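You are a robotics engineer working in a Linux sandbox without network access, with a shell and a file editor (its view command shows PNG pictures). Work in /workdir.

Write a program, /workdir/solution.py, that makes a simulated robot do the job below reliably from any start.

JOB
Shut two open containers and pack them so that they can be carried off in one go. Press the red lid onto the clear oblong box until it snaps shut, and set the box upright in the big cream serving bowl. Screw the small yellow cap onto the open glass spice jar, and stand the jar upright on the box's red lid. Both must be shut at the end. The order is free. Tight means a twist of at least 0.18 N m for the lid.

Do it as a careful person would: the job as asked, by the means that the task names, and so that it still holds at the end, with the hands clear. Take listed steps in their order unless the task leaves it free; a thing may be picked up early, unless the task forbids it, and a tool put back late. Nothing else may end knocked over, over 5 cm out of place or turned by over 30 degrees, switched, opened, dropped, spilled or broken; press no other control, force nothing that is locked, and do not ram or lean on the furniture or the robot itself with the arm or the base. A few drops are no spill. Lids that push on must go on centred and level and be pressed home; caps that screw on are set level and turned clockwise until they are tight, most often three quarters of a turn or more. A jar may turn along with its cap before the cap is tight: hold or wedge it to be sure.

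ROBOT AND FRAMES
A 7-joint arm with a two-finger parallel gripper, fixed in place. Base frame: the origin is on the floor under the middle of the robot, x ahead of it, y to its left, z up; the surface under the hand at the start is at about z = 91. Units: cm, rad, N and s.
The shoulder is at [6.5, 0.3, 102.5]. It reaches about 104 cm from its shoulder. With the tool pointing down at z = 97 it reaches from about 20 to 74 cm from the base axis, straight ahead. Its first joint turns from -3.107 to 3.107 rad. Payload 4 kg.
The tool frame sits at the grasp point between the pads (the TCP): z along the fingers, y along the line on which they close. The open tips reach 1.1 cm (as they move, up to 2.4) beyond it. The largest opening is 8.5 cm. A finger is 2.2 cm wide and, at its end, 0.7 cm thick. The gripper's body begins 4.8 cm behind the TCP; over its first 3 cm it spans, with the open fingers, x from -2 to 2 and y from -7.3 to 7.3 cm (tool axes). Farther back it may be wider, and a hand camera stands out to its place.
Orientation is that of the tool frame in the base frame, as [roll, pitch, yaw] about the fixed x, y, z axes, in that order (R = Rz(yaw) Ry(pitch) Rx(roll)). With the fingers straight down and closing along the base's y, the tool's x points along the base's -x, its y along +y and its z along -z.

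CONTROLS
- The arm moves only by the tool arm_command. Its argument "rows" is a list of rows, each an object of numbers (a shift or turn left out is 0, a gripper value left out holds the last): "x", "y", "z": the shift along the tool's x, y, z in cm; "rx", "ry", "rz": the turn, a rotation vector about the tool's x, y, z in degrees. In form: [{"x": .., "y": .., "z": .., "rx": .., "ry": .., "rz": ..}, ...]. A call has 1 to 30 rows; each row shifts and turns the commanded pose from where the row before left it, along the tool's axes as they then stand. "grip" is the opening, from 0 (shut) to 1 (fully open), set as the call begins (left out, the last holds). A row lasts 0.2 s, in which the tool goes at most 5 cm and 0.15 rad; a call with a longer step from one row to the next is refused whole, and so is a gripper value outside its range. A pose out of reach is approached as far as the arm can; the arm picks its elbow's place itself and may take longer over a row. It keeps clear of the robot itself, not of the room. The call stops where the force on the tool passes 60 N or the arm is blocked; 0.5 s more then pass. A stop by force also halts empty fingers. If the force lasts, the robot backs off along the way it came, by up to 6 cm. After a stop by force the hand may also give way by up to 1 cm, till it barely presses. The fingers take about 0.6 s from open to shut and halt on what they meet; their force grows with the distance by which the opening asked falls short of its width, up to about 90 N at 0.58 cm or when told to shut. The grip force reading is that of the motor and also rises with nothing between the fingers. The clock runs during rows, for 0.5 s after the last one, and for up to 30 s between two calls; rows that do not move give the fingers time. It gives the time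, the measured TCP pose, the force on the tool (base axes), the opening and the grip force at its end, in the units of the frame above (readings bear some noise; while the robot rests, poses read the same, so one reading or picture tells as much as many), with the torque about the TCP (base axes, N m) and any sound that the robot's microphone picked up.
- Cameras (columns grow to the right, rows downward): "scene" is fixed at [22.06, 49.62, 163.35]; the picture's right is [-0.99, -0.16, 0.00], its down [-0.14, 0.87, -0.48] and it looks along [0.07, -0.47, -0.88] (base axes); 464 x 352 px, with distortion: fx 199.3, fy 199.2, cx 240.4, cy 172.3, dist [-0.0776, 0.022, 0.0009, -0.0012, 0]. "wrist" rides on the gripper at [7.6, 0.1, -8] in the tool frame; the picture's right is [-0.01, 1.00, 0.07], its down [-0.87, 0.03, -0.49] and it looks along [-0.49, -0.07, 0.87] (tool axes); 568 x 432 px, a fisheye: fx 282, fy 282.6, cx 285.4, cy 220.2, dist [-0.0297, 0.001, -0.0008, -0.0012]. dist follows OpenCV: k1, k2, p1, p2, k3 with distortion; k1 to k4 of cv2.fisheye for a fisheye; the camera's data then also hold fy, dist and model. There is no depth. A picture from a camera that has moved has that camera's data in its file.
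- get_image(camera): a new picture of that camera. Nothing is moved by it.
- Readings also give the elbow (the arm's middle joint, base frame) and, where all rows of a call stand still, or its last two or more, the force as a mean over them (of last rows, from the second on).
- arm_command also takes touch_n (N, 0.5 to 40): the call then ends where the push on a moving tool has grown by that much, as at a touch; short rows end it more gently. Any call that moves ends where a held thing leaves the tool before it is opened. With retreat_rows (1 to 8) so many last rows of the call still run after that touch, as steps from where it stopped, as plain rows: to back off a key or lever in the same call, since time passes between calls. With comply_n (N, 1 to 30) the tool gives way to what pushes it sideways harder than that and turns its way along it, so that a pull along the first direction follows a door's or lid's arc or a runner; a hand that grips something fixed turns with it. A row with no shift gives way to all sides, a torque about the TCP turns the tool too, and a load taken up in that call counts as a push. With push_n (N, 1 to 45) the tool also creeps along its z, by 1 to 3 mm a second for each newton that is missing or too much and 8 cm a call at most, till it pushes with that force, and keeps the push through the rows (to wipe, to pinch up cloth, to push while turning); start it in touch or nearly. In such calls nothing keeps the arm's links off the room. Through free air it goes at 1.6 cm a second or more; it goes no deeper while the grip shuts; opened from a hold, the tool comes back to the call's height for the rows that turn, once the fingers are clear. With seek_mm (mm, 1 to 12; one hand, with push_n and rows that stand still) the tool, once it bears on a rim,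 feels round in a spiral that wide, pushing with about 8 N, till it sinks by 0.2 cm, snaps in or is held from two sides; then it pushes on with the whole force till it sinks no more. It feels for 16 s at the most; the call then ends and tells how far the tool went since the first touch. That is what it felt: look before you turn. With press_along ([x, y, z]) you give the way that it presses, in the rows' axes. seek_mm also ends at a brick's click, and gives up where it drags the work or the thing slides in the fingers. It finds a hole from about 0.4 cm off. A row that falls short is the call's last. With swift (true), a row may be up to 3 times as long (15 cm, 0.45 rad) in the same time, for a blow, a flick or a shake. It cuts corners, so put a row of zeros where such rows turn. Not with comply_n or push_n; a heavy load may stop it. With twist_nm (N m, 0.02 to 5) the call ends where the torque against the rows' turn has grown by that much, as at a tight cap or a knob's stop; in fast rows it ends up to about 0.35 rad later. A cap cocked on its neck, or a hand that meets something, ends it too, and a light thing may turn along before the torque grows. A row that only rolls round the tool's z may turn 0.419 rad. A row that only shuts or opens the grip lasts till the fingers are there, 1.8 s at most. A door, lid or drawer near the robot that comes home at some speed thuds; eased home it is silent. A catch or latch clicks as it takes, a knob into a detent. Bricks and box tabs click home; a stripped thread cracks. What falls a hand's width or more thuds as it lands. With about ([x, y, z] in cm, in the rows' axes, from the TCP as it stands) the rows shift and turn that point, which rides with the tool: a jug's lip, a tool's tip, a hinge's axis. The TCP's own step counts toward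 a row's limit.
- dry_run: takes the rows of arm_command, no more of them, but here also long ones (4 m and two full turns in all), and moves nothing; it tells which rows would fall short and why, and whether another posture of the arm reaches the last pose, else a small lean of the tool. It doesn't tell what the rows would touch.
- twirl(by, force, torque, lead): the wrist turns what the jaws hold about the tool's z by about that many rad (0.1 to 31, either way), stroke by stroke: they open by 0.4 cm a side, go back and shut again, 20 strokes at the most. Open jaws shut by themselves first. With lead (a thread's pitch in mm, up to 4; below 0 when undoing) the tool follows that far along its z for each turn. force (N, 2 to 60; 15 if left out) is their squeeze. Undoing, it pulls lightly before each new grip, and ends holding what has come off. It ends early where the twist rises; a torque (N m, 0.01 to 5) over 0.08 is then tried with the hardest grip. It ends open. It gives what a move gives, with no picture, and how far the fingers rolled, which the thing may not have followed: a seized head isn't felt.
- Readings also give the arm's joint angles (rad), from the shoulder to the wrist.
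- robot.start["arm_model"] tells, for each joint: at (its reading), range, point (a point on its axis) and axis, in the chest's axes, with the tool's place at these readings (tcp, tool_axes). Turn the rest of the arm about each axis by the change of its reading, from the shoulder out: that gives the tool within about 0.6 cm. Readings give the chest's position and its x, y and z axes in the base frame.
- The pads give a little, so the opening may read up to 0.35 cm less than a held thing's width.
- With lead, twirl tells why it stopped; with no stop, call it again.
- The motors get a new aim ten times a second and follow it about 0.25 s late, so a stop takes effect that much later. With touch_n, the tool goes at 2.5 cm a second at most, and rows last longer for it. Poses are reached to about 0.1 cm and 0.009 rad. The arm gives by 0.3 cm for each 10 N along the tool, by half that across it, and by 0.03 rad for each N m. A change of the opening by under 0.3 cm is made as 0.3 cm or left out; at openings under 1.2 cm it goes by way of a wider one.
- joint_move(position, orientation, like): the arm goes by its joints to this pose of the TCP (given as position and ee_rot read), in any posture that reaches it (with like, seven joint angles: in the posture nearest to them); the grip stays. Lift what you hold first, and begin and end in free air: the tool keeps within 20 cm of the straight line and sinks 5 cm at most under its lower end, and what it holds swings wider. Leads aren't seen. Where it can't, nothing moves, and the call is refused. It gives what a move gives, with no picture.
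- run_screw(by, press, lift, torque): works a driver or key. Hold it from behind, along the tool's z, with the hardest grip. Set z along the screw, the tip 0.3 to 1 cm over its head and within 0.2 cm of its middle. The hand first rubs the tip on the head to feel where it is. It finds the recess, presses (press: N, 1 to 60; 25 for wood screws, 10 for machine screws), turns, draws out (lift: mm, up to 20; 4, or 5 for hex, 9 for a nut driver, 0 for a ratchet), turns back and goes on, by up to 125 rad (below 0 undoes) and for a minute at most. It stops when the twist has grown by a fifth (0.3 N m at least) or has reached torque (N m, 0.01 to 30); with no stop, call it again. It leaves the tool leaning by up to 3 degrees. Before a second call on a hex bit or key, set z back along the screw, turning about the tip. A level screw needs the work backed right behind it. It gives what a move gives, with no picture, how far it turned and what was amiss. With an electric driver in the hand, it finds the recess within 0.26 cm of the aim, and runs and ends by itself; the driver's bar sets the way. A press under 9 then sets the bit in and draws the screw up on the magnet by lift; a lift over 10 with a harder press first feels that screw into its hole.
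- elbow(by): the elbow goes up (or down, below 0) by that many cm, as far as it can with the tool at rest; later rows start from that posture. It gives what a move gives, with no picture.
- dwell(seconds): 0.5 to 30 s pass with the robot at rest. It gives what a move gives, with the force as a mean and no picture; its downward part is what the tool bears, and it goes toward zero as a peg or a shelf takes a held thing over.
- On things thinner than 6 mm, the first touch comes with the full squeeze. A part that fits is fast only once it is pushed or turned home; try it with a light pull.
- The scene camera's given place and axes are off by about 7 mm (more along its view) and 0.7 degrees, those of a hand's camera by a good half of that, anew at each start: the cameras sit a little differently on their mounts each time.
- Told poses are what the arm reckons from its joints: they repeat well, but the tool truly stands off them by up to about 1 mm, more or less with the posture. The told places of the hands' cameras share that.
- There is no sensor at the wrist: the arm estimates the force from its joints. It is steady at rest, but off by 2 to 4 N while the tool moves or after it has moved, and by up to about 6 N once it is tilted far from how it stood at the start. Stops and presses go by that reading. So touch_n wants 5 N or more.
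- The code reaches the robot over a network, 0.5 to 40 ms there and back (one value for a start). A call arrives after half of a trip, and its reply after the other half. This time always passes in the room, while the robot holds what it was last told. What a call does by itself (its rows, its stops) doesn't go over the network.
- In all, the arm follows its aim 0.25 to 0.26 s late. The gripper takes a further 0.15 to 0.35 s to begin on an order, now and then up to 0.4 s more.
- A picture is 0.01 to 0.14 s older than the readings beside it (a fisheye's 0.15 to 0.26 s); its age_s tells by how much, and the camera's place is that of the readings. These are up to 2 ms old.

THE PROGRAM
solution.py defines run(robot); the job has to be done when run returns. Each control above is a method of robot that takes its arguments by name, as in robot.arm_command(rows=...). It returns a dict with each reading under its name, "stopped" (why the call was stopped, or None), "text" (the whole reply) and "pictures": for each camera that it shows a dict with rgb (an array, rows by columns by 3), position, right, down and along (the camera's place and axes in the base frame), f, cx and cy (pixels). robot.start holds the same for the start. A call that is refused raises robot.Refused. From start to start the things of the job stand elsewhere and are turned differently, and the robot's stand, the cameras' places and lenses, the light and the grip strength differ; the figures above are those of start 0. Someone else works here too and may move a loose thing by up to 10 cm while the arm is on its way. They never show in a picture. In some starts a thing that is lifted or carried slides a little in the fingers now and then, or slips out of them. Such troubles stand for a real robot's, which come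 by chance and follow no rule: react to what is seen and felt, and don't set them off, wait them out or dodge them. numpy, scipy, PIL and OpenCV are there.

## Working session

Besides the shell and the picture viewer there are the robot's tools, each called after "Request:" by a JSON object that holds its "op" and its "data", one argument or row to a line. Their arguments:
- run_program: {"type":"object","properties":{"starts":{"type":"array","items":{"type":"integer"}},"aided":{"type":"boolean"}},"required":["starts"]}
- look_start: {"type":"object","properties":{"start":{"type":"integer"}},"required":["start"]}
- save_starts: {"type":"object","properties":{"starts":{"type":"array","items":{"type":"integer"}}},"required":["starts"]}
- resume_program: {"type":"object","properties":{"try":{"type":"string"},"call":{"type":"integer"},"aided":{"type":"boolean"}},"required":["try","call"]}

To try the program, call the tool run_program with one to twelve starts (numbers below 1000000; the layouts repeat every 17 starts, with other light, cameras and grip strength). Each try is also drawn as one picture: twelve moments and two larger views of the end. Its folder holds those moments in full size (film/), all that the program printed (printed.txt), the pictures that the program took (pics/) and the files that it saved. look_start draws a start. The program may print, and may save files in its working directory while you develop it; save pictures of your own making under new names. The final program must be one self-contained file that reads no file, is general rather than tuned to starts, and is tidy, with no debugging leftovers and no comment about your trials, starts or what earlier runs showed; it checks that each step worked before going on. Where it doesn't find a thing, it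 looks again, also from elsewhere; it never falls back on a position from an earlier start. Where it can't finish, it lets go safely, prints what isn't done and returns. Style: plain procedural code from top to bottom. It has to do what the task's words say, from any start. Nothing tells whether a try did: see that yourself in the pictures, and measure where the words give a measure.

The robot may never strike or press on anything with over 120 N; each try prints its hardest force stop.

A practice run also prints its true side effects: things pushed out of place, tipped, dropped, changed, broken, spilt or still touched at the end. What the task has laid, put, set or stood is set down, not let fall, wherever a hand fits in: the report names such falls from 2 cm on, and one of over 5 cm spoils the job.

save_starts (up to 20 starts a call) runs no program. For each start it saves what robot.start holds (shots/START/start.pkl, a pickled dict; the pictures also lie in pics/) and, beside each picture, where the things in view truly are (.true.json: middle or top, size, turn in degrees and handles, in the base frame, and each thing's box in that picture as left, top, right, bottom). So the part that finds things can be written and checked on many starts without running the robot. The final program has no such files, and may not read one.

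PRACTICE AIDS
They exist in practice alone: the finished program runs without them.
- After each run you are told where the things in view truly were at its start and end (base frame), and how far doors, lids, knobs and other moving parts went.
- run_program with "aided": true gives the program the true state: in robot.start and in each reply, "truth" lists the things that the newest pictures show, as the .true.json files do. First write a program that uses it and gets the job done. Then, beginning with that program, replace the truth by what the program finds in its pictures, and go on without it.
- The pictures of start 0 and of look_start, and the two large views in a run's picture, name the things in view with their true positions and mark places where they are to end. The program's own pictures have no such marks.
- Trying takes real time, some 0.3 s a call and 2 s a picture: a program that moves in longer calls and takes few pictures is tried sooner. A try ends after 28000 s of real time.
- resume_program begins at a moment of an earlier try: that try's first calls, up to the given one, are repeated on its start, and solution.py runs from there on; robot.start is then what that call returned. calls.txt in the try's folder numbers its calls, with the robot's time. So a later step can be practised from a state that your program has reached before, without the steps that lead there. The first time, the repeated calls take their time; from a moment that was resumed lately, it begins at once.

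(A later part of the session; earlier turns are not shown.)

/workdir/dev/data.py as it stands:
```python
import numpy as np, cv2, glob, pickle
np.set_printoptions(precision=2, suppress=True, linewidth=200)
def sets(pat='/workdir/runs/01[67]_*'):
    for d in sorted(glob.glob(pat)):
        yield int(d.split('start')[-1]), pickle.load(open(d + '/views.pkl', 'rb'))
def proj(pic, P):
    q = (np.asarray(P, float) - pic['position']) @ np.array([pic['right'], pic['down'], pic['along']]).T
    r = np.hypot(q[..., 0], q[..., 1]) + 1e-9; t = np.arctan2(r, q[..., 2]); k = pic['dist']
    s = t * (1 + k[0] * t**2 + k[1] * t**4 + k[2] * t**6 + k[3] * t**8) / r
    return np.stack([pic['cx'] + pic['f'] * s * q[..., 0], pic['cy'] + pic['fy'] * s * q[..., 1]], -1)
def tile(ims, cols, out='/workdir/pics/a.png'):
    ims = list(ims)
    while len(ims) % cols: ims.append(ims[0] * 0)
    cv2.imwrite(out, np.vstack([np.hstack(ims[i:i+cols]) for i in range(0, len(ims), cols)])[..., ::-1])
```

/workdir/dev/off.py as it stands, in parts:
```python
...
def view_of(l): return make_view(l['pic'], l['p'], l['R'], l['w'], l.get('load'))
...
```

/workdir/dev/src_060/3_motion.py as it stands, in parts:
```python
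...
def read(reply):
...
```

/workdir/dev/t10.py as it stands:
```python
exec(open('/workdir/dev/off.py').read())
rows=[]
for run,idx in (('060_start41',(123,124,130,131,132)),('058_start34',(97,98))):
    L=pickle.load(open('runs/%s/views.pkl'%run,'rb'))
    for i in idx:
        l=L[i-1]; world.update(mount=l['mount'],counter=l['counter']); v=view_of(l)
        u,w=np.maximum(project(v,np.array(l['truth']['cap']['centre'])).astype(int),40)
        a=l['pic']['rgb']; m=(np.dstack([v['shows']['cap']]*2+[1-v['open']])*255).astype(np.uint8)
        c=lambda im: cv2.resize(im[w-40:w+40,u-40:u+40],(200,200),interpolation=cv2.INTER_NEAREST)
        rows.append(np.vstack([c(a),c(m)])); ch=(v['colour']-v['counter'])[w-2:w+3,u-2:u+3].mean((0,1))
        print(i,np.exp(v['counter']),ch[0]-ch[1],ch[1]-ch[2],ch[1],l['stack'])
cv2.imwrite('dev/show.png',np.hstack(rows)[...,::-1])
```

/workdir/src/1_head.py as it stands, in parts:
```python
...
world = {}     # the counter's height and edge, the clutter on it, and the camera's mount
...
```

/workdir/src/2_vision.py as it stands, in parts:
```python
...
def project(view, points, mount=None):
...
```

```bash
cd /workdir && cat src/5_job.py src/6_jar.py
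```

```text
# ---------------------------------------------------------------- taking and putting

HOVER = 2.0      # from this height things are lowered slowly
SKIM = 1.0       # the open jar is carried this low, so that it can't fall over and spill
SQUEEZE = 0.2    # by this much the opening falls short of a carried thing's width


def by_cap(lean=0.0, depth=0.9, camera=1):
    """A hold on the cap, this far under its top, with the camera over the leaning hand or under it."""
    tool = pointing(90 - 90 * camera, camera * lean)
    return Hold(-depth * UP - 1.65 * tool[:, 2], tool, 6.0, 3.85)


def by_body(lean=0.0):
    """A hold on the glass jar, with its top clear of the gripper's links."""
    tool = pointing(0, lean)
    return Hold(-(3.1 + lean / 50) * UP - 0.8 * (lean / 90) ** 2 * tool[:, 2], tool, 7.5, 4.25)


def by_rim(along, yaw, cant):
    """A pinch on a long side of the lid's raised rim, with the hand upright or canted outward."""
    tool = turned((1, 0, 0), cant) @ pointing(yaw)
    tip = np.array([along, RIM / 2 - SHAPE["lid"][1], 0.06 - RECESS - 0.012 * cant])
    return Hold(tip - tip_reach(0) * tool[:, 2], tool, 2.5, RIM)


def by_tab(lean, end):
    """A hold on an end tab of the lid that lies on its back."""
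    tool = turned((1, 0, 0), 180) @ pointing(90, lean)
    tip = np.array([end * SHAPE["lid"][0], -0.02 * lean, -0.95 - 1.1 * np.sin(np.radians(lean))])
    return Hold(tip - tip_reach(0) * tool[:, 2], tool, 2.5, 0.35)


BY_CAP = by_cap()


def holds_on(kind):
    """The holds by which a thing can be carried, each with what speaks against it."""
    if kind == "lid" and tilt_of(things[kind]) > 90:
        return [(0.0, by_tab(lean, end)) for lean in (0, 30, 60) for end in (1, -1)]
    if kind == "lid":
        return [(0.3 * abs(along) + 0.4 * cant, by_rim(along, yaw, cant))
                for along, yaw, cant in product((0, -2, 2), (0, 180), (0, 20))]
    if kind == "box":
        walls = (((0, -4.1, -0.3), 0), ((7.7, 0, -0.3), 90))
        return [(0.01 * (lean + yaw), Hold(np.array(place), pointing(yaw + turn, lean), 3.0, 0.6))
                for place, yaw in walls for turn in (0, 180) for lean in (0, 15, 30)]
    if tall[kind] == HEIGHT["cap"]:
        return [(0.04 * abs(lean), by_cap(lean, 0.9 - 0.011 * abs(lean))) for lean in (0, -18, 18, 50)]
    holds = [(0.01 * abs(lean - 30), by_body(lean)) for lean in range(15, 91, 15)]
    return holds + [(2.0, by_cap(lean)) for lean in (0, 30, 60, 90) if kind == "cap"]


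def handiest(pose, every, hold, points, lift=HOVER):
    """Of a thing's like-looking turns, the one that suits this hold best, with what speaks against it."""
    options = []
    for turn in range(0, 360, every):
        alike = pose_from(pose[:3], axes_of(pose) @ turned(UP, turn))
        roll = posture(*hand_on(alike, hold))[2]
        options.append((awkwardness(alike, hold, points, lift) + 0.002 * abs(roll), alike))
    return min(options, key=lambda option: option[0])


def choose(kind, goal, support=None):
    """What speaks against the best hold by which to bring a thing to its goal, that hold, and both poses turned to suit."""
    every, options = ALIKE[kind], []
    for cost, hold in holds_on(kind):
        taking, start = handiest(things[kind], every, hold, obstacles(kind))
        putting, end = handiest(goal, every, hold, obstacles(kind, support), 2 * HOVER)
        options.append((cost + taking + putting, hold, start, end))
    print("   choose", kind, [round(float(o[0]), 1) for o in options]) #D
    return min(options, key=lambda option: option[0])


def close_on(robot, kind, hold):
    """Grip firmly enough to carry the thing, but not with all force."""
    if hold.width != RIM:
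        set_opening(robot, 0)
        if abs(arm["width"] - hold.width) > 0.35:
            raise Trouble(f"the fingers missed the {kind}")
        hold = hold._replace(width=arm["width"])
        set_opening(robot, hold.width + 0.4)
    set_opening(robot, hold.width - SQUEEZE)
    arm.update(held=kind, hold=hold, taken_from=things[kind].copy())
    print("   gripped", kind, hold.width, arm["width"], DEV["reply"]["grasp_force"]) #D
    check_hold()


def gripping():
    return arm["width"] > arm["hold"].width - 0.6 * SQUEEZE


def check_hold():
    if not gripping():
        raise Trouble(f"the {arm['held']} slipped out of the fingers")


def fingertip(place, *without):
    """Tool axes, as near to upright as the arm reaches, with which to press on a place."""
    above, options = upright(place, place[2] + tip_reach(0), bearing(arm["tool"][:, 0])), []
    for lean in (0, 6, 12, 20):
        hold = Hold(np.zeros(3), pointing(0, lean), 0.0, 0.0)
        cost, pose = handiest(above, 15, hold, obstacles(*without))
        options.append((cost + 0.1 * lean, hand_on(pose, hold)[1]))
    return min(options, key=lambda option: option[0])[1]


def touch_top(robot, kind, tool=None, aside=0.0):
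    """Touch the lid or the cap with shut fingers, this far aside of its middle, and tell its height over the counter."""
    pose, (_, across, normal) = things[kind], axes_of(things[kind]).T
    tool = fingertip(pose, kind, "box") if tool is None else tool
    place = pose[:3] + aside * across - RECESS * (kind == "lid") * normal
    tcp = place - tip_reach(0) * tool[:, 2] + np.abs(normal @ tool) @ (1.1, 0.7, 0) * normal
    set_opening(robot, 0)
    travel(robot, tcp + (HOVER + RECESS) * normal, tool)
    if kind == "lid" and not still_there(kind, snap(robot)):
        raise Trouble("the lid has moved")
    settle(robot, tcp + 1.2 * normal, tool, 0.15)
    if not feel(robot, -2.6 * normal):
        raise Trouble(f"the {kind} was not felt")
    pose[:3] += normal * (normal @ (arm["tcp"] - tcp))
    dev_state("touch %s %.2f" % (kind, pose[2] - world["counter"])) #D
    return pose[2] - world["counter"]


def pinch_rim(robot, hold):
    """Take the lid by its raised rim. The rim is so low that its height is felt first."""
    touch_top(robot, "lid", hand_on(things["lid"], hold)[1], -2.4 if tilt_of(things["lid"]) > 2 else 0.0)
    tcp, tool = hand_on(things["lid"], hold)
    glide(robot, arm["tcp"] - 1.2 * tool[:, 2])
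    set_opening(robot, hold.opening)
    settle(robot, tcp - tool[:, 2], tool, 0.1)
    settle(robot, tcp, tool, (0.12, 0.12, 0.03))
    close_on(robot, "lid", hold)


def reach_round(robot, kind, hold):
    """Come down on a thing with open fingers."""
    set_opening(robot, hold.opening)
    tcp, tool = hand_on(things[kind], hold)
    travel(robot, tcp - clear_of(hold) * tool[:, 2], tool)
    if tilt_of(things[kind]) < TIPPED and not still_there(kind, snap(robot)):
        raise Trouble(f"the {kind} has moved")
    if glide(robot, tcp, tool, 0.45, touch_n=10):
        raise Trouble(f"the hand met something on its way to the {kind}")
    settle(robot, tcp, tool, 0.1)


def release(robot):
    """Open the fingers and draw them back."""
    ease_off(robot)
    pose = held_pose(arm["tcp"], arm["tool"])
    things[arm["held"]], arm["held"] = upright(pose, pose[2], pose[3]), None
    set_opening(robot, arm["hold"].opening)
    glide(robot, *within_reach(arm["tcp"] - clear_of(arm["hold"]) * arm["tool"][:, 2], arm["tool"]))
    dev_state("released") #D


def see_hold(view):
    """Measure how the lid or the cap has slid and swung in the fingers."""
    kind, hold = arm["held"], arm["hold"]
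    view = dict(view, open=open_sight(view, arm["tcp"], arm["width"], None))
    pose = held_pose(arm["tcp"], arm["tool"])
    slack = (1, 1, 0.3, 1, 3, 3, 0, 0) if kind == "lid" else (0.2, 0.2, 1, 0, 1, 1, 0, 0)
    found, _, share = fit({kind: pose}, {kind: slack}, [view], (1.5, 0.9, 0.5, 0.3))
    dev_pose("in hand share %.2f" % share[kind], kind, found[kind]); dev_pose("   expected", kind, pose) #D
    if share[kind] < 0.5:
        raise Trouble(f"the {kind} does not sit right in the fingers")
    found[kind][3] = pose[3]
    seen = hold_of(found[kind])
    if kind == "lid":
        arm["hold"] = seen._replace(place=np.r_[seen.place[0], hold.place[1:]])
    else:
        arm["hold"] = hold._replace(place=np.r_[hold.place[:2], seen.place[2]])


def carry(robot, pose, lift=0.0):
    if np.linalg.norm(arm["tcp"] - hand_on(arm["taken_from"], arm["hold"])[0]) < 0.5:
        rise(robot, SKIM, 0.4)
    travel(robot, *hand_on(pose, arm["hold"], lift))
    check_hold()


def carry_over(robot, kind, pose_over):
    """Carry the held thing to its pose over another, following that one if it has been moved meanwhile."""
    for _ in range(3):
        carry(robot, pose_over())
        view = snap(robot)
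        if still_there(kind, view):
            return view
        yaw = things[kind][3]
        pose = locate(robot, kind)
        things[kind] = upright(pose, pose[2], yaw + wrap(pose[3] - yaw, 180))
    raise Trouble(f"the {kind} keeps moving")


def lower(robot, goal):
    """Lower the held thing over its goal till it stands."""
    tcp, tool = hand_on(goal, arm["hold"])
    settle(robot, *within_reach(np.r_[tcp[:2], arm["tcp"][2]], tool), 0.1)
    if not feel(robot, tcp - 2.2 * UP - arm["tcp"], 0.15, 10):
        raise Trouble(f"nothing bears the {arm['held']}")
    dev_state("down") #D
    check_hold()


def put_down(robot, goal):
    kind = arm["held"]
    if tilt_of(held_pose(arm["tcp"], arm["tool"])) > TIPPED:
        rise(robot, max(hand_on(goal, arm["hold"], HOVER)[0][2] - arm["tcp"][2], HOVER))
    carry(robot, goal, SKIM if kind == "jar" else HOVER)
    lower(robot, goal)
    release(robot)
    things[kind] = goal


def put_back(robot):
    kind = arm["held"]
    put_down(robot, handiest(handy_place(kind, arm["taken_from"]), ALIKE[kind], arm["hold"], obstacles(kind))[1])


def let_go(robot):
    """After trouble, put back what is still held, or note where it fell, and draw the hand clear."""
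    read(robot.dwell(seconds=1))
    world["mishaps"].append((arm["tcp"], arm["tool"]))
    ease_off(robot)
    kind = arm["held"]
    if kind and gripping():
        rise(robot, HOVER, 0.4)
        put_back(robot)
        return
    if kind:
        pose = held_pose(arm["tcp"], arm["tool"])
        things[kind], arm["held"] = upright(pose, world["counter"] + tall[kind], pose[3]), None
    set_opening(robot, arm["width"] + 1.5)
    glide(robot, *within_reach(arm["tcp"] - 5 * arm["tool"][:, 2], arm["tool"]), 0.5)


def handy_place(kind, near, drawback=lambda pose: 0):
    """The thing's pose at a near place that is in easy reach and away from the edge and from other things."""
    places, points = world["bare"][::3], obstacles(kind)
    in_the_way = points[:, 2] > world["counter"] + tall[kind] + 1
    if kind == "jar":
        in_the_way |= apart(points, things["cap"]) < 3
    lacks = np.maximum([apart(places, SHOULDER) - 57, SHAPE[kind][0] + 5 - from_edge(places)], 0)
    costs = (lacks ** 2).sum(0) / 2 + 0.25 * apart(places, near)
    best, least = None, np.inf
    for index, turn in product(np.argsort(costs), (0, 30, -30, 60, -60, 90) if ALIKE[kind] == 180 else [0]):
        if costs[index] >= least:
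            break
        pose = upright(places[index], world["counter"] + tall[kind], near[3] + turn)
        gaps = outside_of(kind, pose, points)
        lack = (np.where(in_the_way, 9, 5) - gaps).max(initial=0)
        cost = costs[index] + 0.01 * abs(turn) + lack ** 2 / 2 + 10 * crowding(gaps.min())
        if cost < least:
            cost += drawback(pose)
        if cost < least:
            best, least = pose, cost
    return best


def bring(robot, kind, goals):
    """Carry a thing to the easiest of these poses, each given with what speaks against it."""
    options = [(cost, *choose(kind, goal)) for cost, goal in goals]
    hold, things[kind], goal = min(options, key=lambda option: option[0] + option[1])[2:]
    reach_round(robot, kind, hold)
    close_on(robot, kind, hold)
    put_down(robot, goal)


def make_handy(robot, kind):
    bring(robot, kind, [(0, handy_place(kind, things[kind]))])
    locate(robot, kind)


def feel_counter(robot):
    """Learn the counter's exact height by touching the lid that stands on it."""
    locate(robot, "lid")
    for _ in range(4):
        error = touch_top(robot, "lid") - HEIGHT["lid"]
        rise(robot, HOVER)
        set_counter(world["counter"] + error)
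        if abs(error) < 0.12:
            return
    raise Trouble("no two measures of the lid's height agree")


# ---------------------------------------------------------------- the jar

PROP = 39    # the jar's lean when it lies crosswise in the open box
# The arm's own friction counts as up to 0.2 N m, so that much more is asked for than the 0.18 N m that are tight.
TWISTS = (0.5, 0.38)
# The cap has a millimetre of play on the neck. Where it lands on the lip, it is lifted and tried this far aside.
CAP_SHIFTS = [radius * heading(angle) for radius, every in ((0, 360), (0.13, 60), (0.26, 36)) for angle in range(0, 360, every)]


def on_side(standing):
    """Poses in which the cap, or the capped jar, lies at this place, each with what speaks against it."""
    middle = np.r_[standing[:2], world["counter"] + 2.05]
    turns = [turned(UP, bearing(middle - SHOULDER) + side) @ turned((0, 1, 0), 89) for side in (90, -90)]
    return [(3.0, pose_from(middle + tall["cap"] / 2 * axes[:, 2], axes)) for axes in turns]


def find_cap(robot):
    """Find the cap, or the capped jar, set it upright if it has fallen over, and feel how high its top is."""
    for _ in range(4):
        if tilt_of(locate(robot, "cap")) < TIPPED:
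            height = touch_top(robot, "cap")
            rise(robot, HOVER)
            if height > HEIGHT["cap"] - 0.35:
                return height
            things["cap"][2] = world["counter"] + HEIGHT["cap"]
            bring(robot, "cap", on_side(handy_place("cap", things["cap"])))
            things["cap"] = overturned(things["cap"], HEIGHT["cap"])
        standing = handy_place("cap", things["cap"])
        bring(robot, "cap", [(0, standing)] + on_side(standing))
    raise Trouble("the cap does not stay upright")


def choose_crosswise(kind, hold):
    """What speaks against the best two grips on a round thing, its pose turned for the first, and the angle to the second."""
    points = obstacles(kind)
    turns = [upright(things[kind], things[kind][2], yaw) for yaw in range(0, 450, 15)]
    costs = [awkwardness(pose, hold, points, HOVER) + 0.001 * abs(posture(*hand_on(pose, hold))[2]) for pose in turns]
    cost, first, steps = min((max(costs[first:first + steps + 1]) + 0.1 * (6 - steps) ** 2, first, steps)
                             for first, steps in product(range(24), (6, 4, 3, 0)))
    print("centre cost", kind, round(cost, 2), 15 * steps) #D
    return cost, turns[first], 15 * steps


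def centre(robot, kind, hold):
    """Grip a round thing twice, crosswise if there is room, which tells exactly where its middle is."""
    _, pose, angle = choose_crosswise(kind, hold)
    things[kind] = pose
    reach_round(robot, kind, hold)
    for turn in sorted({0, angle}):
        arm["held"], hold = None, hold._replace(axes=pointing(turn))
        set_opening(robot, hold.opening)
        settle(robot, *hand_on(pose, hold), 0.08)
        close_on(robot, kind, hold)
        jaws = arm["tool"][:, 1]
        pose[:3] += jaws * (jaws @ (arm["tcp"] - pose[:3]))
    dev_pose("centred", kind, pose) #D
    arm["hold"] = hold_of(pose)


def lay_cap(robot):
    """Set the cap level onto the jar's neck."""
    if find_cap(robot) > HEIGHT["jar"]:
        make_handy(robot, "cap")
    locate(robot, "jar")
    look_round(robot, "bowl", "lid", "box")
    if apart(things["jar"], SHOULDER) > 61 or choose_crosswise("jar", by_body())[0] > 2:
        make_handy(robot, "jar")
    centre(robot, "jar", by_body())
    release(robot)
    centre(robot, "cap", BY_CAP)
    on_lip = upright(things["jar"], world["counter"] + HEIGHT["jar"] + HEIGHT["cap"])
    on_lip = handiest(on_lip, 15, arm["hold"], obstacles("jar", "cap"))[1]
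    carry(robot, on_lip, HOVER)
    see_hold(snap(robot))
    tcp, tool = hand_on(on_lip, arm["hold"], 0.4)
    for shift in CAP_SHIFTS:
        settle(robot, tcp + shift, tool, (0.04, 0.04, 0.15))
        if not feel(robot, -2.4 * UP):
            raise Trouble("the jar is not under the cap")
        dev_state("CHECK cap touch" if shift.any() else "cap touch") #D
        check_hold()
        if arm["tcp"][2] < tcp[2] - 1:
            break
        rise(robot, tcp[2] - arm["tcp"][2], 0.2)
    else:
        raise Trouble("the cap does not go onto the neck")
    release(robot)
    tall["cap"] = SHUT_JAR
    del things["jar"]


def free_sweep():
    """The yaws, from first to last, through which the hand can turn the cap clockwise where it is."""
    tcp, points = hand_on(things["cap"], BY_CAP)[0], obstacles("cap")
    yaws = bearing(tcp - SHOULDER) + np.arange(110, -111, -10)
    free = [room(tcp, pointing(yaw), BY_CAP.opening, points) > 2 for yaw in yaws]
    runs = [[yaw for yaw, _ in run] for clear, run in groupby(zip(yaws, free), lambda pair: pair[1]) if clear]
    return max(runs, key=len, default=[])


def screw_down(robot):
    """Run the cap down its thread, pressing the jar on the counter so that it stands still."""
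    loose = find_cap(robot)
    if apart(things["cap"], SHOULDER) > 62 or len(free_sweep()) < 7:
        make_handy(robot, "cap")
    yaws = free_sweep()
    if len(yaws) < 4:
        raise Trouble("there is no room to turn the cap")
    things["cap"][3] = yaws[0]
    reach_round(robot, "cap", BY_CAP)
    for stroke in range(int(np.ceil(400 / (yaws[0] - yaws[-1])))):
        tcp, arm["held"] = arm["tcp"], None
        set_opening(robot, BY_CAP.opening)
        follow(robot, swing((tcp, arm["tool"]), (tcp, pointing(yaws[0])), 2))
        settle(robot, tcp, pointing(yaws[0]), 0.07)
        close_on(robot, "cap", BY_CAP)
        set_opening(robot, 0)
        read(robot.arm_command(rows=[{"rz": 10.0}] * (len(yaws) - 1), push_n=30 if stroke else 18, twist_nm=0.5))
        dev_state("stroke") #D
        ease_off(robot)
    release(robot)
    if touch_top(robot, "cap") > max(SHUT_JAR + 0.12, loose - 0.15):
        raise Trouble("the cap has not run down its thread")
    rise(robot, HOVER)


def in_box(box, side, lean, turn=0.0, lift=0.8):
    """The capped jar's pose over the box's floor, leaning towards one of its long sides."""
    yaw = box[3] + side
    axes = turned(UP, yaw) @ turned((0, 1, 0), lean) @ turned(UP, turn)
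    foot = np.r_[box[:2], world["counter"] + FLOOR + lift + 2.12 * np.sin(np.radians(lean))]
    return pose_from(foot - 0.05 * lean * heading(yaw) + SHUT_JAR * axes[:, 2], axes)


def wedgings(box):
    """The holds and sides for wedging the jar in the box at this pose, each with what speaks against it."""
    options, points = [], obstacles("cap", "box")
    for lean, camera, side in product((30, 20), (1, -1), (90, -90)):
        hold = by_cap(lean, 0.95, camera)
        poses = in_box(box, side, 0, 0, HEIGHT["box"] - 1), in_box(box, side, PROP, 15), in_box(box, side, PROP, -15)
        cost = sum(awkwardness(pose, hold._replace(opening=hold.width), points, HOVER) for pose in poses)
        options.append((cost + 0.02 * (30 - lean), hold, side))
    return options


def choose_wedging(robot):
    """The best hold and side for wedging the jar. The box is moved first if the hand has no room or reach there."""
    def drawback(box):
        return 3 * min(cost for cost, _, _ in wedgings(box))

    if drawback(things["box"]) > 6 or apart(things["box"], SHOULDER) > 61:
        bring(robot, "box", [(0, handy_place("box", things["box"], drawback))])
        locate(robot, "box")
    options = [(cost, *handiest(things["cap"], 15, hold, obstacles("cap")), hold, side)
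               for cost, hold, side in wedgings(things["box"])]
    print("   choose wedging", [round(float(o[0] + o[1]), 1) for o in options]) #D
    things["cap"], hold, side = min(options, key=lambda option: option[0] + option[1])[2:]
    return hold, side


def twist_wedged(robot, side, twist):
    """Press the jar into the box and turn the cap. Tells whether the twist grew by as much as asked."""
    hold = arm["hold"]
    glide(robot, *hand_on(in_box(things["box"], side, PROP, 15), hold), 0.5)
    read(robot.arm_command(rows=[{}] * 10, push_n=42, press_along=(-UP @ arm["tool"]).tolist()))
    dev_state("wedged") #D
    clockwise = dict(zip(("rx", "ry", "rz"), (-UP @ hold.axes).tolist()))
    reply = read(robot.arm_command(rows=[clockwise] * 30, about=((-UP - hold.place) @ hold.axes).tolist(), twist_nm=twist))
    print("CHECK twist" if twist < 0.5 else "twist", twist, (reply["stopped"] or "no stop")[:34], reply.get("heard") or ""); dev_state("twisted") #D
    check_hold()
    ease_off(robot)
    rise(robot, 0.8)
    return "torque grew" in str(reply["stopped"]) and arm["width"] < hold.width + 0.15


def twist_in_box(robot):
    """Wedge the jar in the open box, with its foot against one side and its body on the other's rim, and twist."""
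    find_cap(robot)
    locate(robot, "box")
    hold, side = choose_wedging(robot)
    reach_round(robot, "cap", hold)
    close_on(robot, "cap", hold)
    carry_over(robot, "box", lambda: in_box(things["box"], side, 0, 0, HEIGHT["box"] + 1))
    leans = [hand_on(in_box(things["box"], side, lean), hold) for lean in np.linspace(0, PROP, 14)]
    if glide(robot, *leans[0], 0.5, touch_n=12):
        raise Trouble("the jar does not go into the box")
    set_opening(robot, 0)
    follow(robot, leans)
    world["tight"] = any(twist_wedged(robot, side, twist) for twist in TWISTS)
    glide(robot, *leans[-1], 0.5)
    follow(robot, leans[::-1])
    rise(robot, HEIGHT["box"])
    put_back(robot)


def tighten(robot):
    """Glass turns too easily on the counter, so the last twist is given in the box."""
    for _ in range(2):
        if not world["tight"]:
            twist_in_box(robot)
    find_cap(robot)
    if outside_of("box", things["box"], things["cap"][:3]) < 3:
        make_handy(robot, "cap")
```

```bash
cd /workdir && cat src/7_box.py src/9_run.py; cat dev/off.py dev/hook.py
```

```text
# ---------------------------------------------------------------- the box

# The lid's way onto the box: along, across, its top over the box's, roll and pitch. The lid has hardly any play,
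# so first an end tab and then one side of the skirt hook over the light box and draw it into line.
SEATING = np.array([(0.7, 0.4, 3.7, 0, 4), (0.7, 0.4, 2.65, 0, 4), (-0.2, 0.4, 2.65, 0, 4), (-0.55, 0.4, 2.25, 0, 0),
                    (-0.45, 0.75, 1.9, -8, 0), (-0.45, -0.15, 1.9, -8, 0), (-0.45, -0.55, 1.05, 0, 0)])


def over_box(along, across, height, roll=0.0, pitch=0.0):
    box = things["box"]
    return np.r_[box[:3] + axes_of(box) @ (along, across, height), box[3], roll, pitch, 0, 0]


def beside_box():
    """A pose of the lid from which the camera sees the box past it."""
    for across in (4.5, 3.5, 2.5, 1.5):
        pose = over_box(0, across, 4.4, 8)
        if room_for("lid", pose, obstacles("lid", "box")) > 1.5:
            break
    return pose


def find_box(robot):
    if apart(locate(robot, "box"), SHOULDER) > 61:
        make_handy(robot, "box")


def find_lid(robot):
    """Find the loose lid. If it lies on its back, lean it over on one long edge so that it tips onto its tabs."""
    for _ in range(4):
        if tilt_of(locate(robot, "lid")) < 90:
            return things["lid"]
        on_back = overturned(handy_place("lid", things["lid"]), HEIGHT["lid"])
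        on_edge = [np.r_[on_back[:2], world["counter"] + 5.1, yaw, 68, 0, 0, 0] for yaw in range(0, 360, 30)]
        bring(robot, "lid", [(3, on_back)] + [(0, pose) for pose in on_edge])
    raise Trouble("the lid does not turn over")


def lay_lid(robot):
    hold, things["lid"], goal = choose("lid", over_box(0, 0, 1), "box")[1:]
    things["box"][3] = goal[3]
    pinch_rim(robot, hold)
    world["snapped"] = False
    for _ in range(3):
        see_hold(carry_over(robot, "box", beside_box))
        side = -np.sign(axes_of(things["box"])[:, 1] @ (things["box"][:3] - SHOULDER))
        stages = SEATING * (1, side, 1, side, 1)
        settle(robot, *hand_on(over_box(*stages[0]), arm["hold"]), 0.08)
        path = np.vstack([np.linspace(a, b, 6)[1:] for a, b in zip(stages, stages[1:])])
        caught = follow(robot, [hand_on(over_box(*stage), arm["hold"]) for stage in path], touch_n=12)
        dev_fit(caught) #D
        check_hold()
        if world["snapped"] or not caught:
            release(robot)
            things["box"][:2], things["lid"][2] = things["lid"][:2], world["counter"] + SHUT_BOX
            return
        rise(robot, over_box(*stages[0])[2] - held_pose(arm["tcp"], arm["tool"])[2], 0.4)
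    raise Trouble("the lid does not go onto the box")


def lid_lies_right(robot):
    """Whether the lid lies level with its skirt down round the box. The fingers stay on it if it does."""
    if abs(things["lid"][2] - world["counter"] - SHUT_BOX) > 1 or tilt_of(things["lid"]) > 2:
        return False
    if abs(touch_top(robot, "lid") - SHUT_BOX) < 0.38:
        return True
    rise(robot, HOVER)
    return False


def shut_box(robot):
    if apart(find_lid(robot), things["box"]) > 12:
        find_box(robot)
    if not lid_lies_right(robot):
        lay_lid(robot)
        if not lid_lies_right(robot):
            raise Trouble("the lid lies askew on the box")
    for force in (25, 45, 45):
        read(robot.arm_command(rows=[{}] * 8, push_n=force, press_along=(-UP @ arm["tool"]).tolist()))
        dev_state("pressed") #D
        if world["snapped"]:
            break
    else:
        raise Trouble("the lid did not snap shut")
    tall["lid"], things["lid"][2] = SHUT_BOX, world["counter"] + SHUT_BOX
    del things["box"]
    ease_off(robot)
    rise(robot, HOVER)


# ---------------------------------------------------------------- packing

def level_box(robot, top):
    """The box swivels in the round bowl: press the high side of its rim down."""
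    points, normals = ring("lid")
    axes = axes_of(things["lid"])
    spokes = (points - RIM / 2 * normals) @ axes.T
    place = things["lid"][:3] + spokes[np.argmax(spokes[:, 2] / np.linalg.norm(spokes, axis=1))]
    tool = fingertip(place, "lid")
    set_opening(robot, 0)
    travel(robot, place - tip_reach(0) * tool[:, 2] + HOVER * UP, tool)
    feel(robot, (top - place[2] - HOVER) * UP, 0.15, 15)
    rise(robot, HOVER)


def stow_box(robot):
    top = world["counter"] + BOX_IN_BOWL + SHUT_BOX
    if apart(locate(robot, "bowl"), locate(robot, "lid")) > 2.5:
        hold, things["lid"], goal = choose("lid", upright(things["bowl"], top))[1:]
        pinch_rim(robot, hold)
        see_hold(carry_over(robot, "bowl", lambda: upright(things["bowl"], top + 3.0, goal[3])))
        settle(robot, *hand_on(upright(things["bowl"], top + 1.7, goal[3]), arm["hold"]), 0.1)
        feel(robot, -1.5 * UP, 0.15, 10)
        dev_state("down") #D
        release(robot)
        locate(robot, "lid")
    for _ in range(3):
        if tilt_of(things["lid"]) > 5:
            print("CHECK level", tilt_of(things["lid"])) #D
            level_box(robot, top)
            locate(robot, "lid")
    if abs(things["lid"][2] - top) > 1 or tilt_of(things["lid"]) > 8:
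        raise Trouble("the box does not stand upright in the bowl")


def jar_stowed(robot):
    jar, lid = locate(robot, "cap"), things["lid"]
    return apart(jar, lid) < 2 and tilt_of(jar) < TIPPED and jar[2] > lid[2] + SHUT_JAR - 2


def stow_jar(robot):
    if jar_stowed(robot):
        return
    if tilt_of(things["cap"]) > TIPPED or apart(things["cap"], things["bowl"]) < SHAPE["bowl"][0]:
        find_cap(robot)
        stow_box(robot)
    top = things["lid"][2] - RECESS + SHUT_JAR
    hold, things["cap"], goal = choose("cap", upright(things["lid"], top), "lid")[1:]
    reach_round(robot, "cap", hold)
    close_on(robot, "cap", hold)
    carry_over(robot, "lid", lambda: upright(things["lid"], top + 3.0, goal[3]))
    lower(robot, upright(things["lid"], top, goal[3]))
    release(robot)
    if not jar_stowed(robot):
        raise Trouble("the jar does not stand on the lid")


STEPS = ((take_stock, "find the things"), (feel_counter, "feel the counter's height"),
         (lay_cap, "set the cap on the jar"), (screw_down, "screw the cap down"), (tighten, "tighten the cap"),
         (shut_box, "shut the box"), (stow_box, "set the box in the bowl"), (stow_jar, "stand the jar on the box"))


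def succeeds(robot, step):
    try:
        step(robot)
        return True
    except (Trouble, robot.Refused) as trouble:
        print("TROUBLE", step.__name__, trouble); dev_state("trouble") #D
        return False


def run(robot):
    arm.update(held=None)
    tall.update(HEIGHT)
    world.update(counter=91.0, mount=np.zeros(6), clutter=np.zeros((0, 3)), mishaps=[], snapped=False, tight=False)
    read(robot.start)
    steps, failures = list(STEPS), 0
    while steps and failures < 8:
        if succeeds(robot, steps[0][0]):
            steps, failures = steps[1:], 0
        else:
            failures += 1
            if not any(succeeds(robot, let_go) for _ in range(3)):
                break
            succeeds(robot, unwind)
    succeeds(robot, unwind)
    undone = [name for step, name in STEPS if (step, name) in steps or step is tighten and not world["tight"]]
    print("Not done: " + ", ".join(undone) if undone else "Done.")
"""offline harness: exec source, load surveys"""
import sys, os, glob, pickle, time; sys.path.insert(0, '/workdir/dev')
from data import tile
src = "".join(open(f).read() for f in sorted(glob.glob('/workdir/src/*.py')))
exec("\n".join(l for l in src.split("\n") if not l.endswith("#D")).split("def run(")[0])
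np.set_printoptions(precision=2, suppress=True, linewidth=200)
NAMES = {"food box": "box", "cumin jar": "jar", "serving bowl": "bowl"}
def truth_of(l):
    T = l['truth']
    return {NAMES.get(k, k): v for k, v in T.items()}
def view_of(l): return make_view(l['pic'], l['p'], l['R'], l['w'], l.get('load'))
def surveys(pats=('016', '017', '021', '024')):
    f = '/workdir/dev/cal2.pkl'
    cal = pickle.load(open(f, 'rb')) if os.path.exists(f) else {}
    for pat in pats:
        for d in sorted(glob.glob('/workdir/runs/%s*' % pat)):
            if not os.path.exists(d + '/views.pkl'): continue
            L = pickle.load(open(d + '/views.pkl', 'rb')); name = d.split('/')[-1].replace('start', '')
            arm.update(held=None); tall.update(HEIGHT); things.clear()
            world.update(counter=91.0, mount=np.zeros(6), clutter=np.zeros((0, 3)))
            V = [view_of(l) for l in L[:8]]
            if name not in cal:
                rough = {k: search(k, V, *AREA, 91 + HEIGHT[k])[0] for k in ("lid", "cap", "bowl")}
                slack = {k: np.maximum(SLACK[k], (0, 0, 2, 0, 0, 0, 0, 0)) for k in rough}
                cal[name] = fit(rough, slack, V, (1.5, 0.9, 0.5, 0.3), (0.4, 0.4, 0.4, 0.5, 0.5, 0.5))
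                pickle.dump(cal, open(f, 'wb'))
            found, mount, share = cal[name]
            things.update({k: v.copy() for k, v in found.items()}); world.update(mount=mount.copy(), counter=found["lid"][2] - HEIGHT["lid"])
            T = {}
            for l in L[:8]: T.update(truth_of(l))
            yield name, L, V, T
def tpose(T, k): return upright(np.array(T[k]['centre']), world['counter'] + HEIGHT[k], T[k]['yaw'])


import pickle, time, sys, io
np.set_printoptions(precision=2, suppress=True, linewidth=220)
DEV = {"truth": {}, "pics": [], "reply": None}
DEV_NAMES = {"food box": "box", "cumin jar": "jar", "serving bowl": "bowl"}

def dev_truth(reply):
    for t in reply.get("truth") or []:
        if "centre" not in t or "size" not in t: continue
        n = t["name"]
        if n == "lid": n = "lid" if max(t["size"]) > 8 else "cap"
        n = DEV_NAMES.get(n, n)
        old = DEV["truth"].get(n)
        if old and (n in SHAPE or n in ("salt shaker", "pepper mill")) and apart(np.array(old["centre"]), np.array(t["centre"])) > 1.6 and arm.get("held") not in (n, {"box": "lid", "jar": "cap"}.get(n, "")):
            print("   MOVED", n, old["centre"], old["yaw"], "->", t["centre"], t["yaw"], t["tilt"], "t", DEV["reply"]["t"], "tcp", arm["tcp"])
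        if n == arm.get("held"):
            off = (np.array(t["centre"]) - arm["tcp"]) @ arm["tool"]
            if DEV.get("off") is not None and np.linalg.norm(off - DEV["off"]) > 0.22: print("   SLID", n, off - DEV["off"], "tilt", t["tilt"], "t", DEV["reply"]["t"], "w", arm["width"])
            DEV["off"] = off
        if not arm.get("held"): DEV["off"] = None
        DEV["truth"][n] = t

def dev_reply(reply):
    DEV["reply"] = reply
    DEV.setdefault("q", []).append([reply["t"], *reply["joint angles"], *reply["position"], bool(arm.get("held"))])
    dev_truth(reply)
    e = dev_extra(reply)
    if any("touch" not in x and "asked" not in x for x in e): print("   !! t", reply["t"], e)

def dev_extra(r):
    return [l[:200] for l in r['text'].split('\n') if l.split(':')[0] not in ('t','position','ee_rot','wrist_force','moment','width','grasp_force','joint angles','elbow','chest position','chest axes',"joints allow a turn about the tool's z of") and not l.startswith(("mean", "stops so"))]

def dev_start(robot):
    DEV["out"] = sys.stdout; sys.stdout = DEV["log"] = io.StringIO()
    get = robot.get_image
    def get_image(**kw):
        r = get(**kw); dev_truth(r); return r
    robot.get_image = get_image

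def dev_picture(picture, load):
    DEV["pics"].append(dict(pic=picture, p=arm["tcp"], R=arm["tool"], w=arm["width"], load=load, truth=dict(DEV["truth"]),
                            things={k: v.copy() for k, v in things.items()}, tall=dict(tall), held=arm["held"], hold=tuple(arm.get("hold") or ()),
                            mount=world["mount"].copy(), counter=world["counter"], t=DEV["reply"]["t"],
                            stack=[f.name for f in __import__("traceback").extract_stack()][-6:-2]))

def dev_unmoved(kind):
    t = DEV["truth"].get(kind)
    return t is not None and apart(np.array(t["centre"]), things[kind]) < 0.7

def dev_pose(tag, kind, pose):
    t = DEV["truth"].get(kind)
    if t is None: print(" #%d" % len(DEV["pics"]), tag, kind, pose); return
    print(" #%d" % len(DEV["pics"]), tag, kind, pose[:3], "err", np.r_[(pose[:3] - [*t["centre"][:2], t["foot_top_z"][1]]) @ turned(UP, pose[3]), wrap(pose[3] - t["yaw"], 180) * (kind in ("lid", "box"))], pose[4:], "tilt", t["tilt"])

def dev_fit(stage):
    T = DEV["truth"]
    if "lid" in T and "box" in T:
        print("   stage", stage, (np.array(T["lid"]["centre"]) - [*T["box"]["centre"][:2], T["box"]["foot_top_z"][1] - 0.84]) @ axes_of(things["box"]), wrap(T["lid"]["yaw"] - T["box"]["yaw"], 180), T["lid"]["tilt"], "box", T["box"]["centre"], T["box"]["tilt"], arm["width"])

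def dev_state(tag):
    r = DEV["reply"]
    near = [(k, t["centre"], t["yaw"], t["tilt"]) for k, t in DEV["truth"].items() if k in SHAPE and apart(np.array(t["centre"]), arm["tcp"]) < 9]
    print(" ", tag, "t", r["t"], arm["tcp"] - [0, 0, world["counter"]], "F", r["wrist_force"], "Mz", r["moment"][2], "w", r["width"], "q7 %.0f" % arm["roll"], arm["tool"][2, :2], *near, (r["stopped"] or "")[:45])

def dev_end():
    sys.stdout = DEV["out"]; text = DEV["log"].getvalue(); open("log.txt", "w").write(text)
    np.save("joints.npy", np.array(DEV["q"], float))
    pickle.dump(DEV["pics"], open("views.pkl", "wb"))
    print("\n".join([l[:170] for l in text.split("\n") if any(k in l for k in ("TROUBLE", "MOVED", "SLID", "CHECK", "Done", "Not done"))][:25]))
    print("end t", DEV["reply"]["t"], "pictures", len(DEV["pics"]), "cpu %.0f" % time.process_time())

dev_run = run
def run(robot):
    dev_start(robot)
    try: dev_run(robot)
    except SystemExit: print("TROUBLE gave up (dev)")
    finally: dev_end()
```

```bash
cd /workdir && python dev/t10.py
```

```text
123 [242.81 222.29 190.2 ] 0.07156662 0.24101737 -0.04452261 ['stow_jar', 'jar_stowed', 'locate', 'look_at']
124 [243.15 222.54 188.99] 0.11823776 0.32531106 -0.1550468 ['stow_jar', 'jar_stowed', 'locate', 'look_at']
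130 [242.58 222.05 190.74] 0.10807328 0.37260848 -0.06854271 ['stow_jar', 'jar_stowed', 'locate', 'survey']
131 [252.7  231.71 198.57] 0.12871374 0.4105482 -0.13253646 ['stow_jar', 'jar_stowed', 'locate', 'survey']
132 [232.4  213.87 186.81] 0.10715458 0.26014417 -0.24083136 ['stow_jar', 'jar_stowed', 'locate', 'survey']
97 [203.8  184.55 152.36] -0.01291611 -0.028490752 -0.051982306 ['stow_jar', 'stow_box', 'locate', 'look_at']
98 [222.03 200.5  167.69] 0.10021246 0.8330338 -0.16208225 ['stow_jar', 'stow_box', 'locate', 'look_at']
```

View /workdir/dev/show.png

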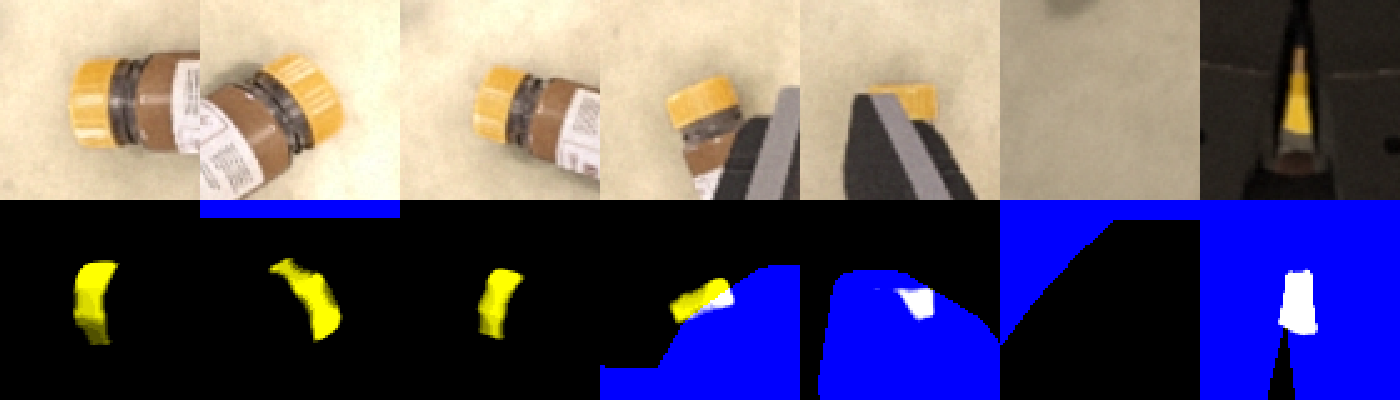

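```bash
cd /workdir && cat dev/t7.py | head -40; ls runs | tail -50; cat > dev/t12.py <<'EOF'
exec(open('/workdir/dev/off.py').read())
names=set()
for d in sorted(glob.glob('runs/058*')+glob.glob('runs/060*')):
    if not os.path.exists(d+'/views.pkl'): continue
    L=pickle.load(open(d+'/views.pkl','rb'))
    S={}
    for l in L[:10]:
        world.update(mount=L[20]['mount'],counter=L[20]['counter']); v=view_of(l)
        for k,t in L[9]['truth'].items():
            names.add(k)
            if k not in ('cap','bowl','jar') and 'lemon' not in k and 'banana' not in k: continue
            c=np.array(t['centre']); 
            if k=='bowl': c=c+[6,0,-2]
            u,w=project(v,c).astype(int)
            if not(3<u<560 and 3<w<425) or v['open'][w,u]<1: continue
            ch=(v['colour']-v['counter'])[w-2:w+3,u-2:u+3].mean((0,1))
            S.setdefault(k,[]).append((ch[0]-ch[1],ch[1]-ch[2],ch[1]))
    print(d[5:],np.exp(v['counter']).astype(int),*['%s %s'%(k,np.median(S[k],0)) for k in sorted(S)])
print(names)
EOF
python dev/t12.py
```

```text
exec(open('/workdir/dev/off.py').read())
from scipy.optimize import minimize
def pairs(pats):
  for pat in pats:
    for d in sorted(glob.glob('/workdir/runs/'+pat)):
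        L=pickle.load(open(d+'/views.pkl','rb')); i=0
        while i<len(L)-1:
            if 'look_at' not in L[i]['stack']: i+=1; continue
            l=L[i]; i+=2; world.update(mount=l['mount'],counter=l['counter']); things.clear(); things.update(l['things']); tall.update(l['tall'])
            eye=(np.array(l['pic']['position'])+L[i-1]['pic']['position'])/2
            kind=min(things,key=lambda k:apart(things[k],eye)+0.3*(k in('bowl','box')))
            if 'stow_jar' in l['stack'] : kind='cap'
            if kind in L[i-1]['truth']: yield d[-11:],i,kind,L[i-1]['truth'],L[i-2:i]
if __name__=='__main__':
  for d,i,kind,T,P in pairs(sys.argv[1:]):
    if kind!='cap': continue
    V=[view_of(p) for p in P]; t=T['cap']; c=np.array(t['centre'])
    cols=[(v["shows"][kind]-0.45)*v["open"] for v in V]; o=ring(kind,24)[0]
    res=[]
    for tilt in (0,30,55,90):
      for free in (0,1):
        def cost(f):
            ax=Rotation.from_euler("ZY",[f[3],tilt],degrees=True).as_matrix(); s=f[4] if free else 0
            pts=f[:3]+np.vstack([o*(1+s/1.85)+(.84+s)*UP,o*(1+s/1.85)-(.84+s)*UP])@ax.T
            return -sum(g[shadow(v,pts)].sum() for v,g in zip(V,cols))
        r=differential_evolution(cost,[(x-.7,x+.7) for x in c]+[(-180,180),(-.25,.1)],maxiter=25,popsize=8,polish=False,seed=0); res.append((-r.fun,r.x[4]))
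    res=np.array(res); print(d,i,t['tilt'],res[0::2,0]/res[0,0],res[1::2,0]/res[1,0],'%.2f'%res[1,1])
049_start15
049_start16
049_start3
049_start5
049_start8
050_start15
051_start15
052_start6
053_start6
054_start6
055_start13
055_start15
055_start16
055_start20
055_start21
055_start22
055_start23
055_start24
056_start21
056_start22
056_start24
056_start25
056_start26
056_start27
056_start28
056_start29
056_start30
056_start31
057_start28
058_start21
058_start27
058_start32
058_start33
058_start34
058_start35
058_start37
058_start38
059_start33
060_start39
060_start40
060_start41
060_start42
060_start43
060_start44
060_start45
060_start46
060_start47
060_start48
060_start49
060_start50
058_start21 [200 190 159] bowl [-0.02  0.09 -0.24] cap [ 0.15  0.94 -0.15] jar [ 0.18  0.31 -0.69]
058_start27 [229 213 173] bowl [ 0.01  0.04 -0.13] cap [ 0.12  1.05 -0.12] jar [ 0.2   0.25 -0.58]
058_start32 [227 214 173] bowl [ 0.01  0.08 -0.12] cap [ 0.16  1.14 -0.15] jar [ 0.2  0.4 -0.6]
058_start33 [230 204 172] bowl [ 0.03  0.02 -0.05] cap [ 0.1   0.67 -0.03] jar [ 0.14  0.25 -0.35]
058_start34 [210 194 167] bowl [ 0.03  0.07 -0.07] cap [ 0.16  1.3  -0.15] jar [ 0.21  0.39 -0.66]
058_start35 [219 198 177] bowl [ 0.02  0.05 -0.23] cap [ 0.18  1.19 -0.14] jar [ 0.21  0.3  -0.63]
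058_start37 [148 142 114] bowl [-0.    0.06 -0.06] cap [0.12 1.14 0.02] jar [ 0.17  0.36 -0.48]
058_start38 [173 151 139] bowl [-0.04  0.12 -0.05] cap [0.11 1.16 0.03] jar [ 0.14  0.4  -0.54]
060_start39 [199 183 160] bowl [ 0.06  0.06 -0.05] cap [0.21 1.03 0.02] jar [ 0.24  0.32 -0.52]
060_start40 [237 219 190] bowl [ 0.05  0.1  -0.12] cap [ 0.13  1.37 -0.04] jar [ 0.18  0.4  -0.48]
060_start41 [240 220 193] bowl [ 0.05  0.02 -0.29] cap [ 0.2   0.76 -0.34] jar [ 0.24  0.23 -0.8 ]
060_start42 [214 219 191] bowl [ 0.02  0.04 -0.12] cap [ 0.16  0.93 -0.05] jar [ 0.19  0.32 -0.64]
060_start43 [235 199 174] bowl [-0.05  0.1  -0.11] cap [ 0.12  1.15 -0.1 ] jar [ 0.12  0.34 -0.58]
060_start44 [172 148 139] bowl [-0.    0.16  0.03] cap [0.14 1.8  0.09] jar [ 0.16  0.43 -0.38]
060_start45 [262 262 261] bowl [ 0.06  0.2  -0.11] cap [ 0.13  1.22 -0.12] jar [ 0.24  0.46 -0.57]
060_start46 [163 128 112] bowl [-0.03  0.14 -0.02] cap [0.12 0.89 0.05] jar [ 0.15  0.34 -0.55]
060_start47 [233 222 230] bowl [-0.01  0.1  -0.02] cap [ 0.1   0.71 -0.04] jar [ 0.15  0.27 -0.55]
060_start48 [178 164 136] bowl [ 0.03  0.09 -0.2 ] cap [ 0.16  0.89 -0.08] jar [ 0.21  0.34 -0.4 ]
060_start49 [245 197 161] bowl [ 0.03  0.05 -0.23] cap [ 0.21  1.11 -0.24] jar [ 0.24  0.28 -0.67]
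060_start50 [215 202 151] bowl [ 0.06  0.07 -0.03] cap [ 0.07  0.93 -0.  ] jar [ 0.21  0.43 -0.42]
{'box', 'citrus press', 'shot glass', 'cap', 'pepper mill', 'jar', 'bowl', 'slotted strainer', 'salt shaker', 'fork', 'lid', 'potato masher', 'tablespoon', 'dip dish'}
```

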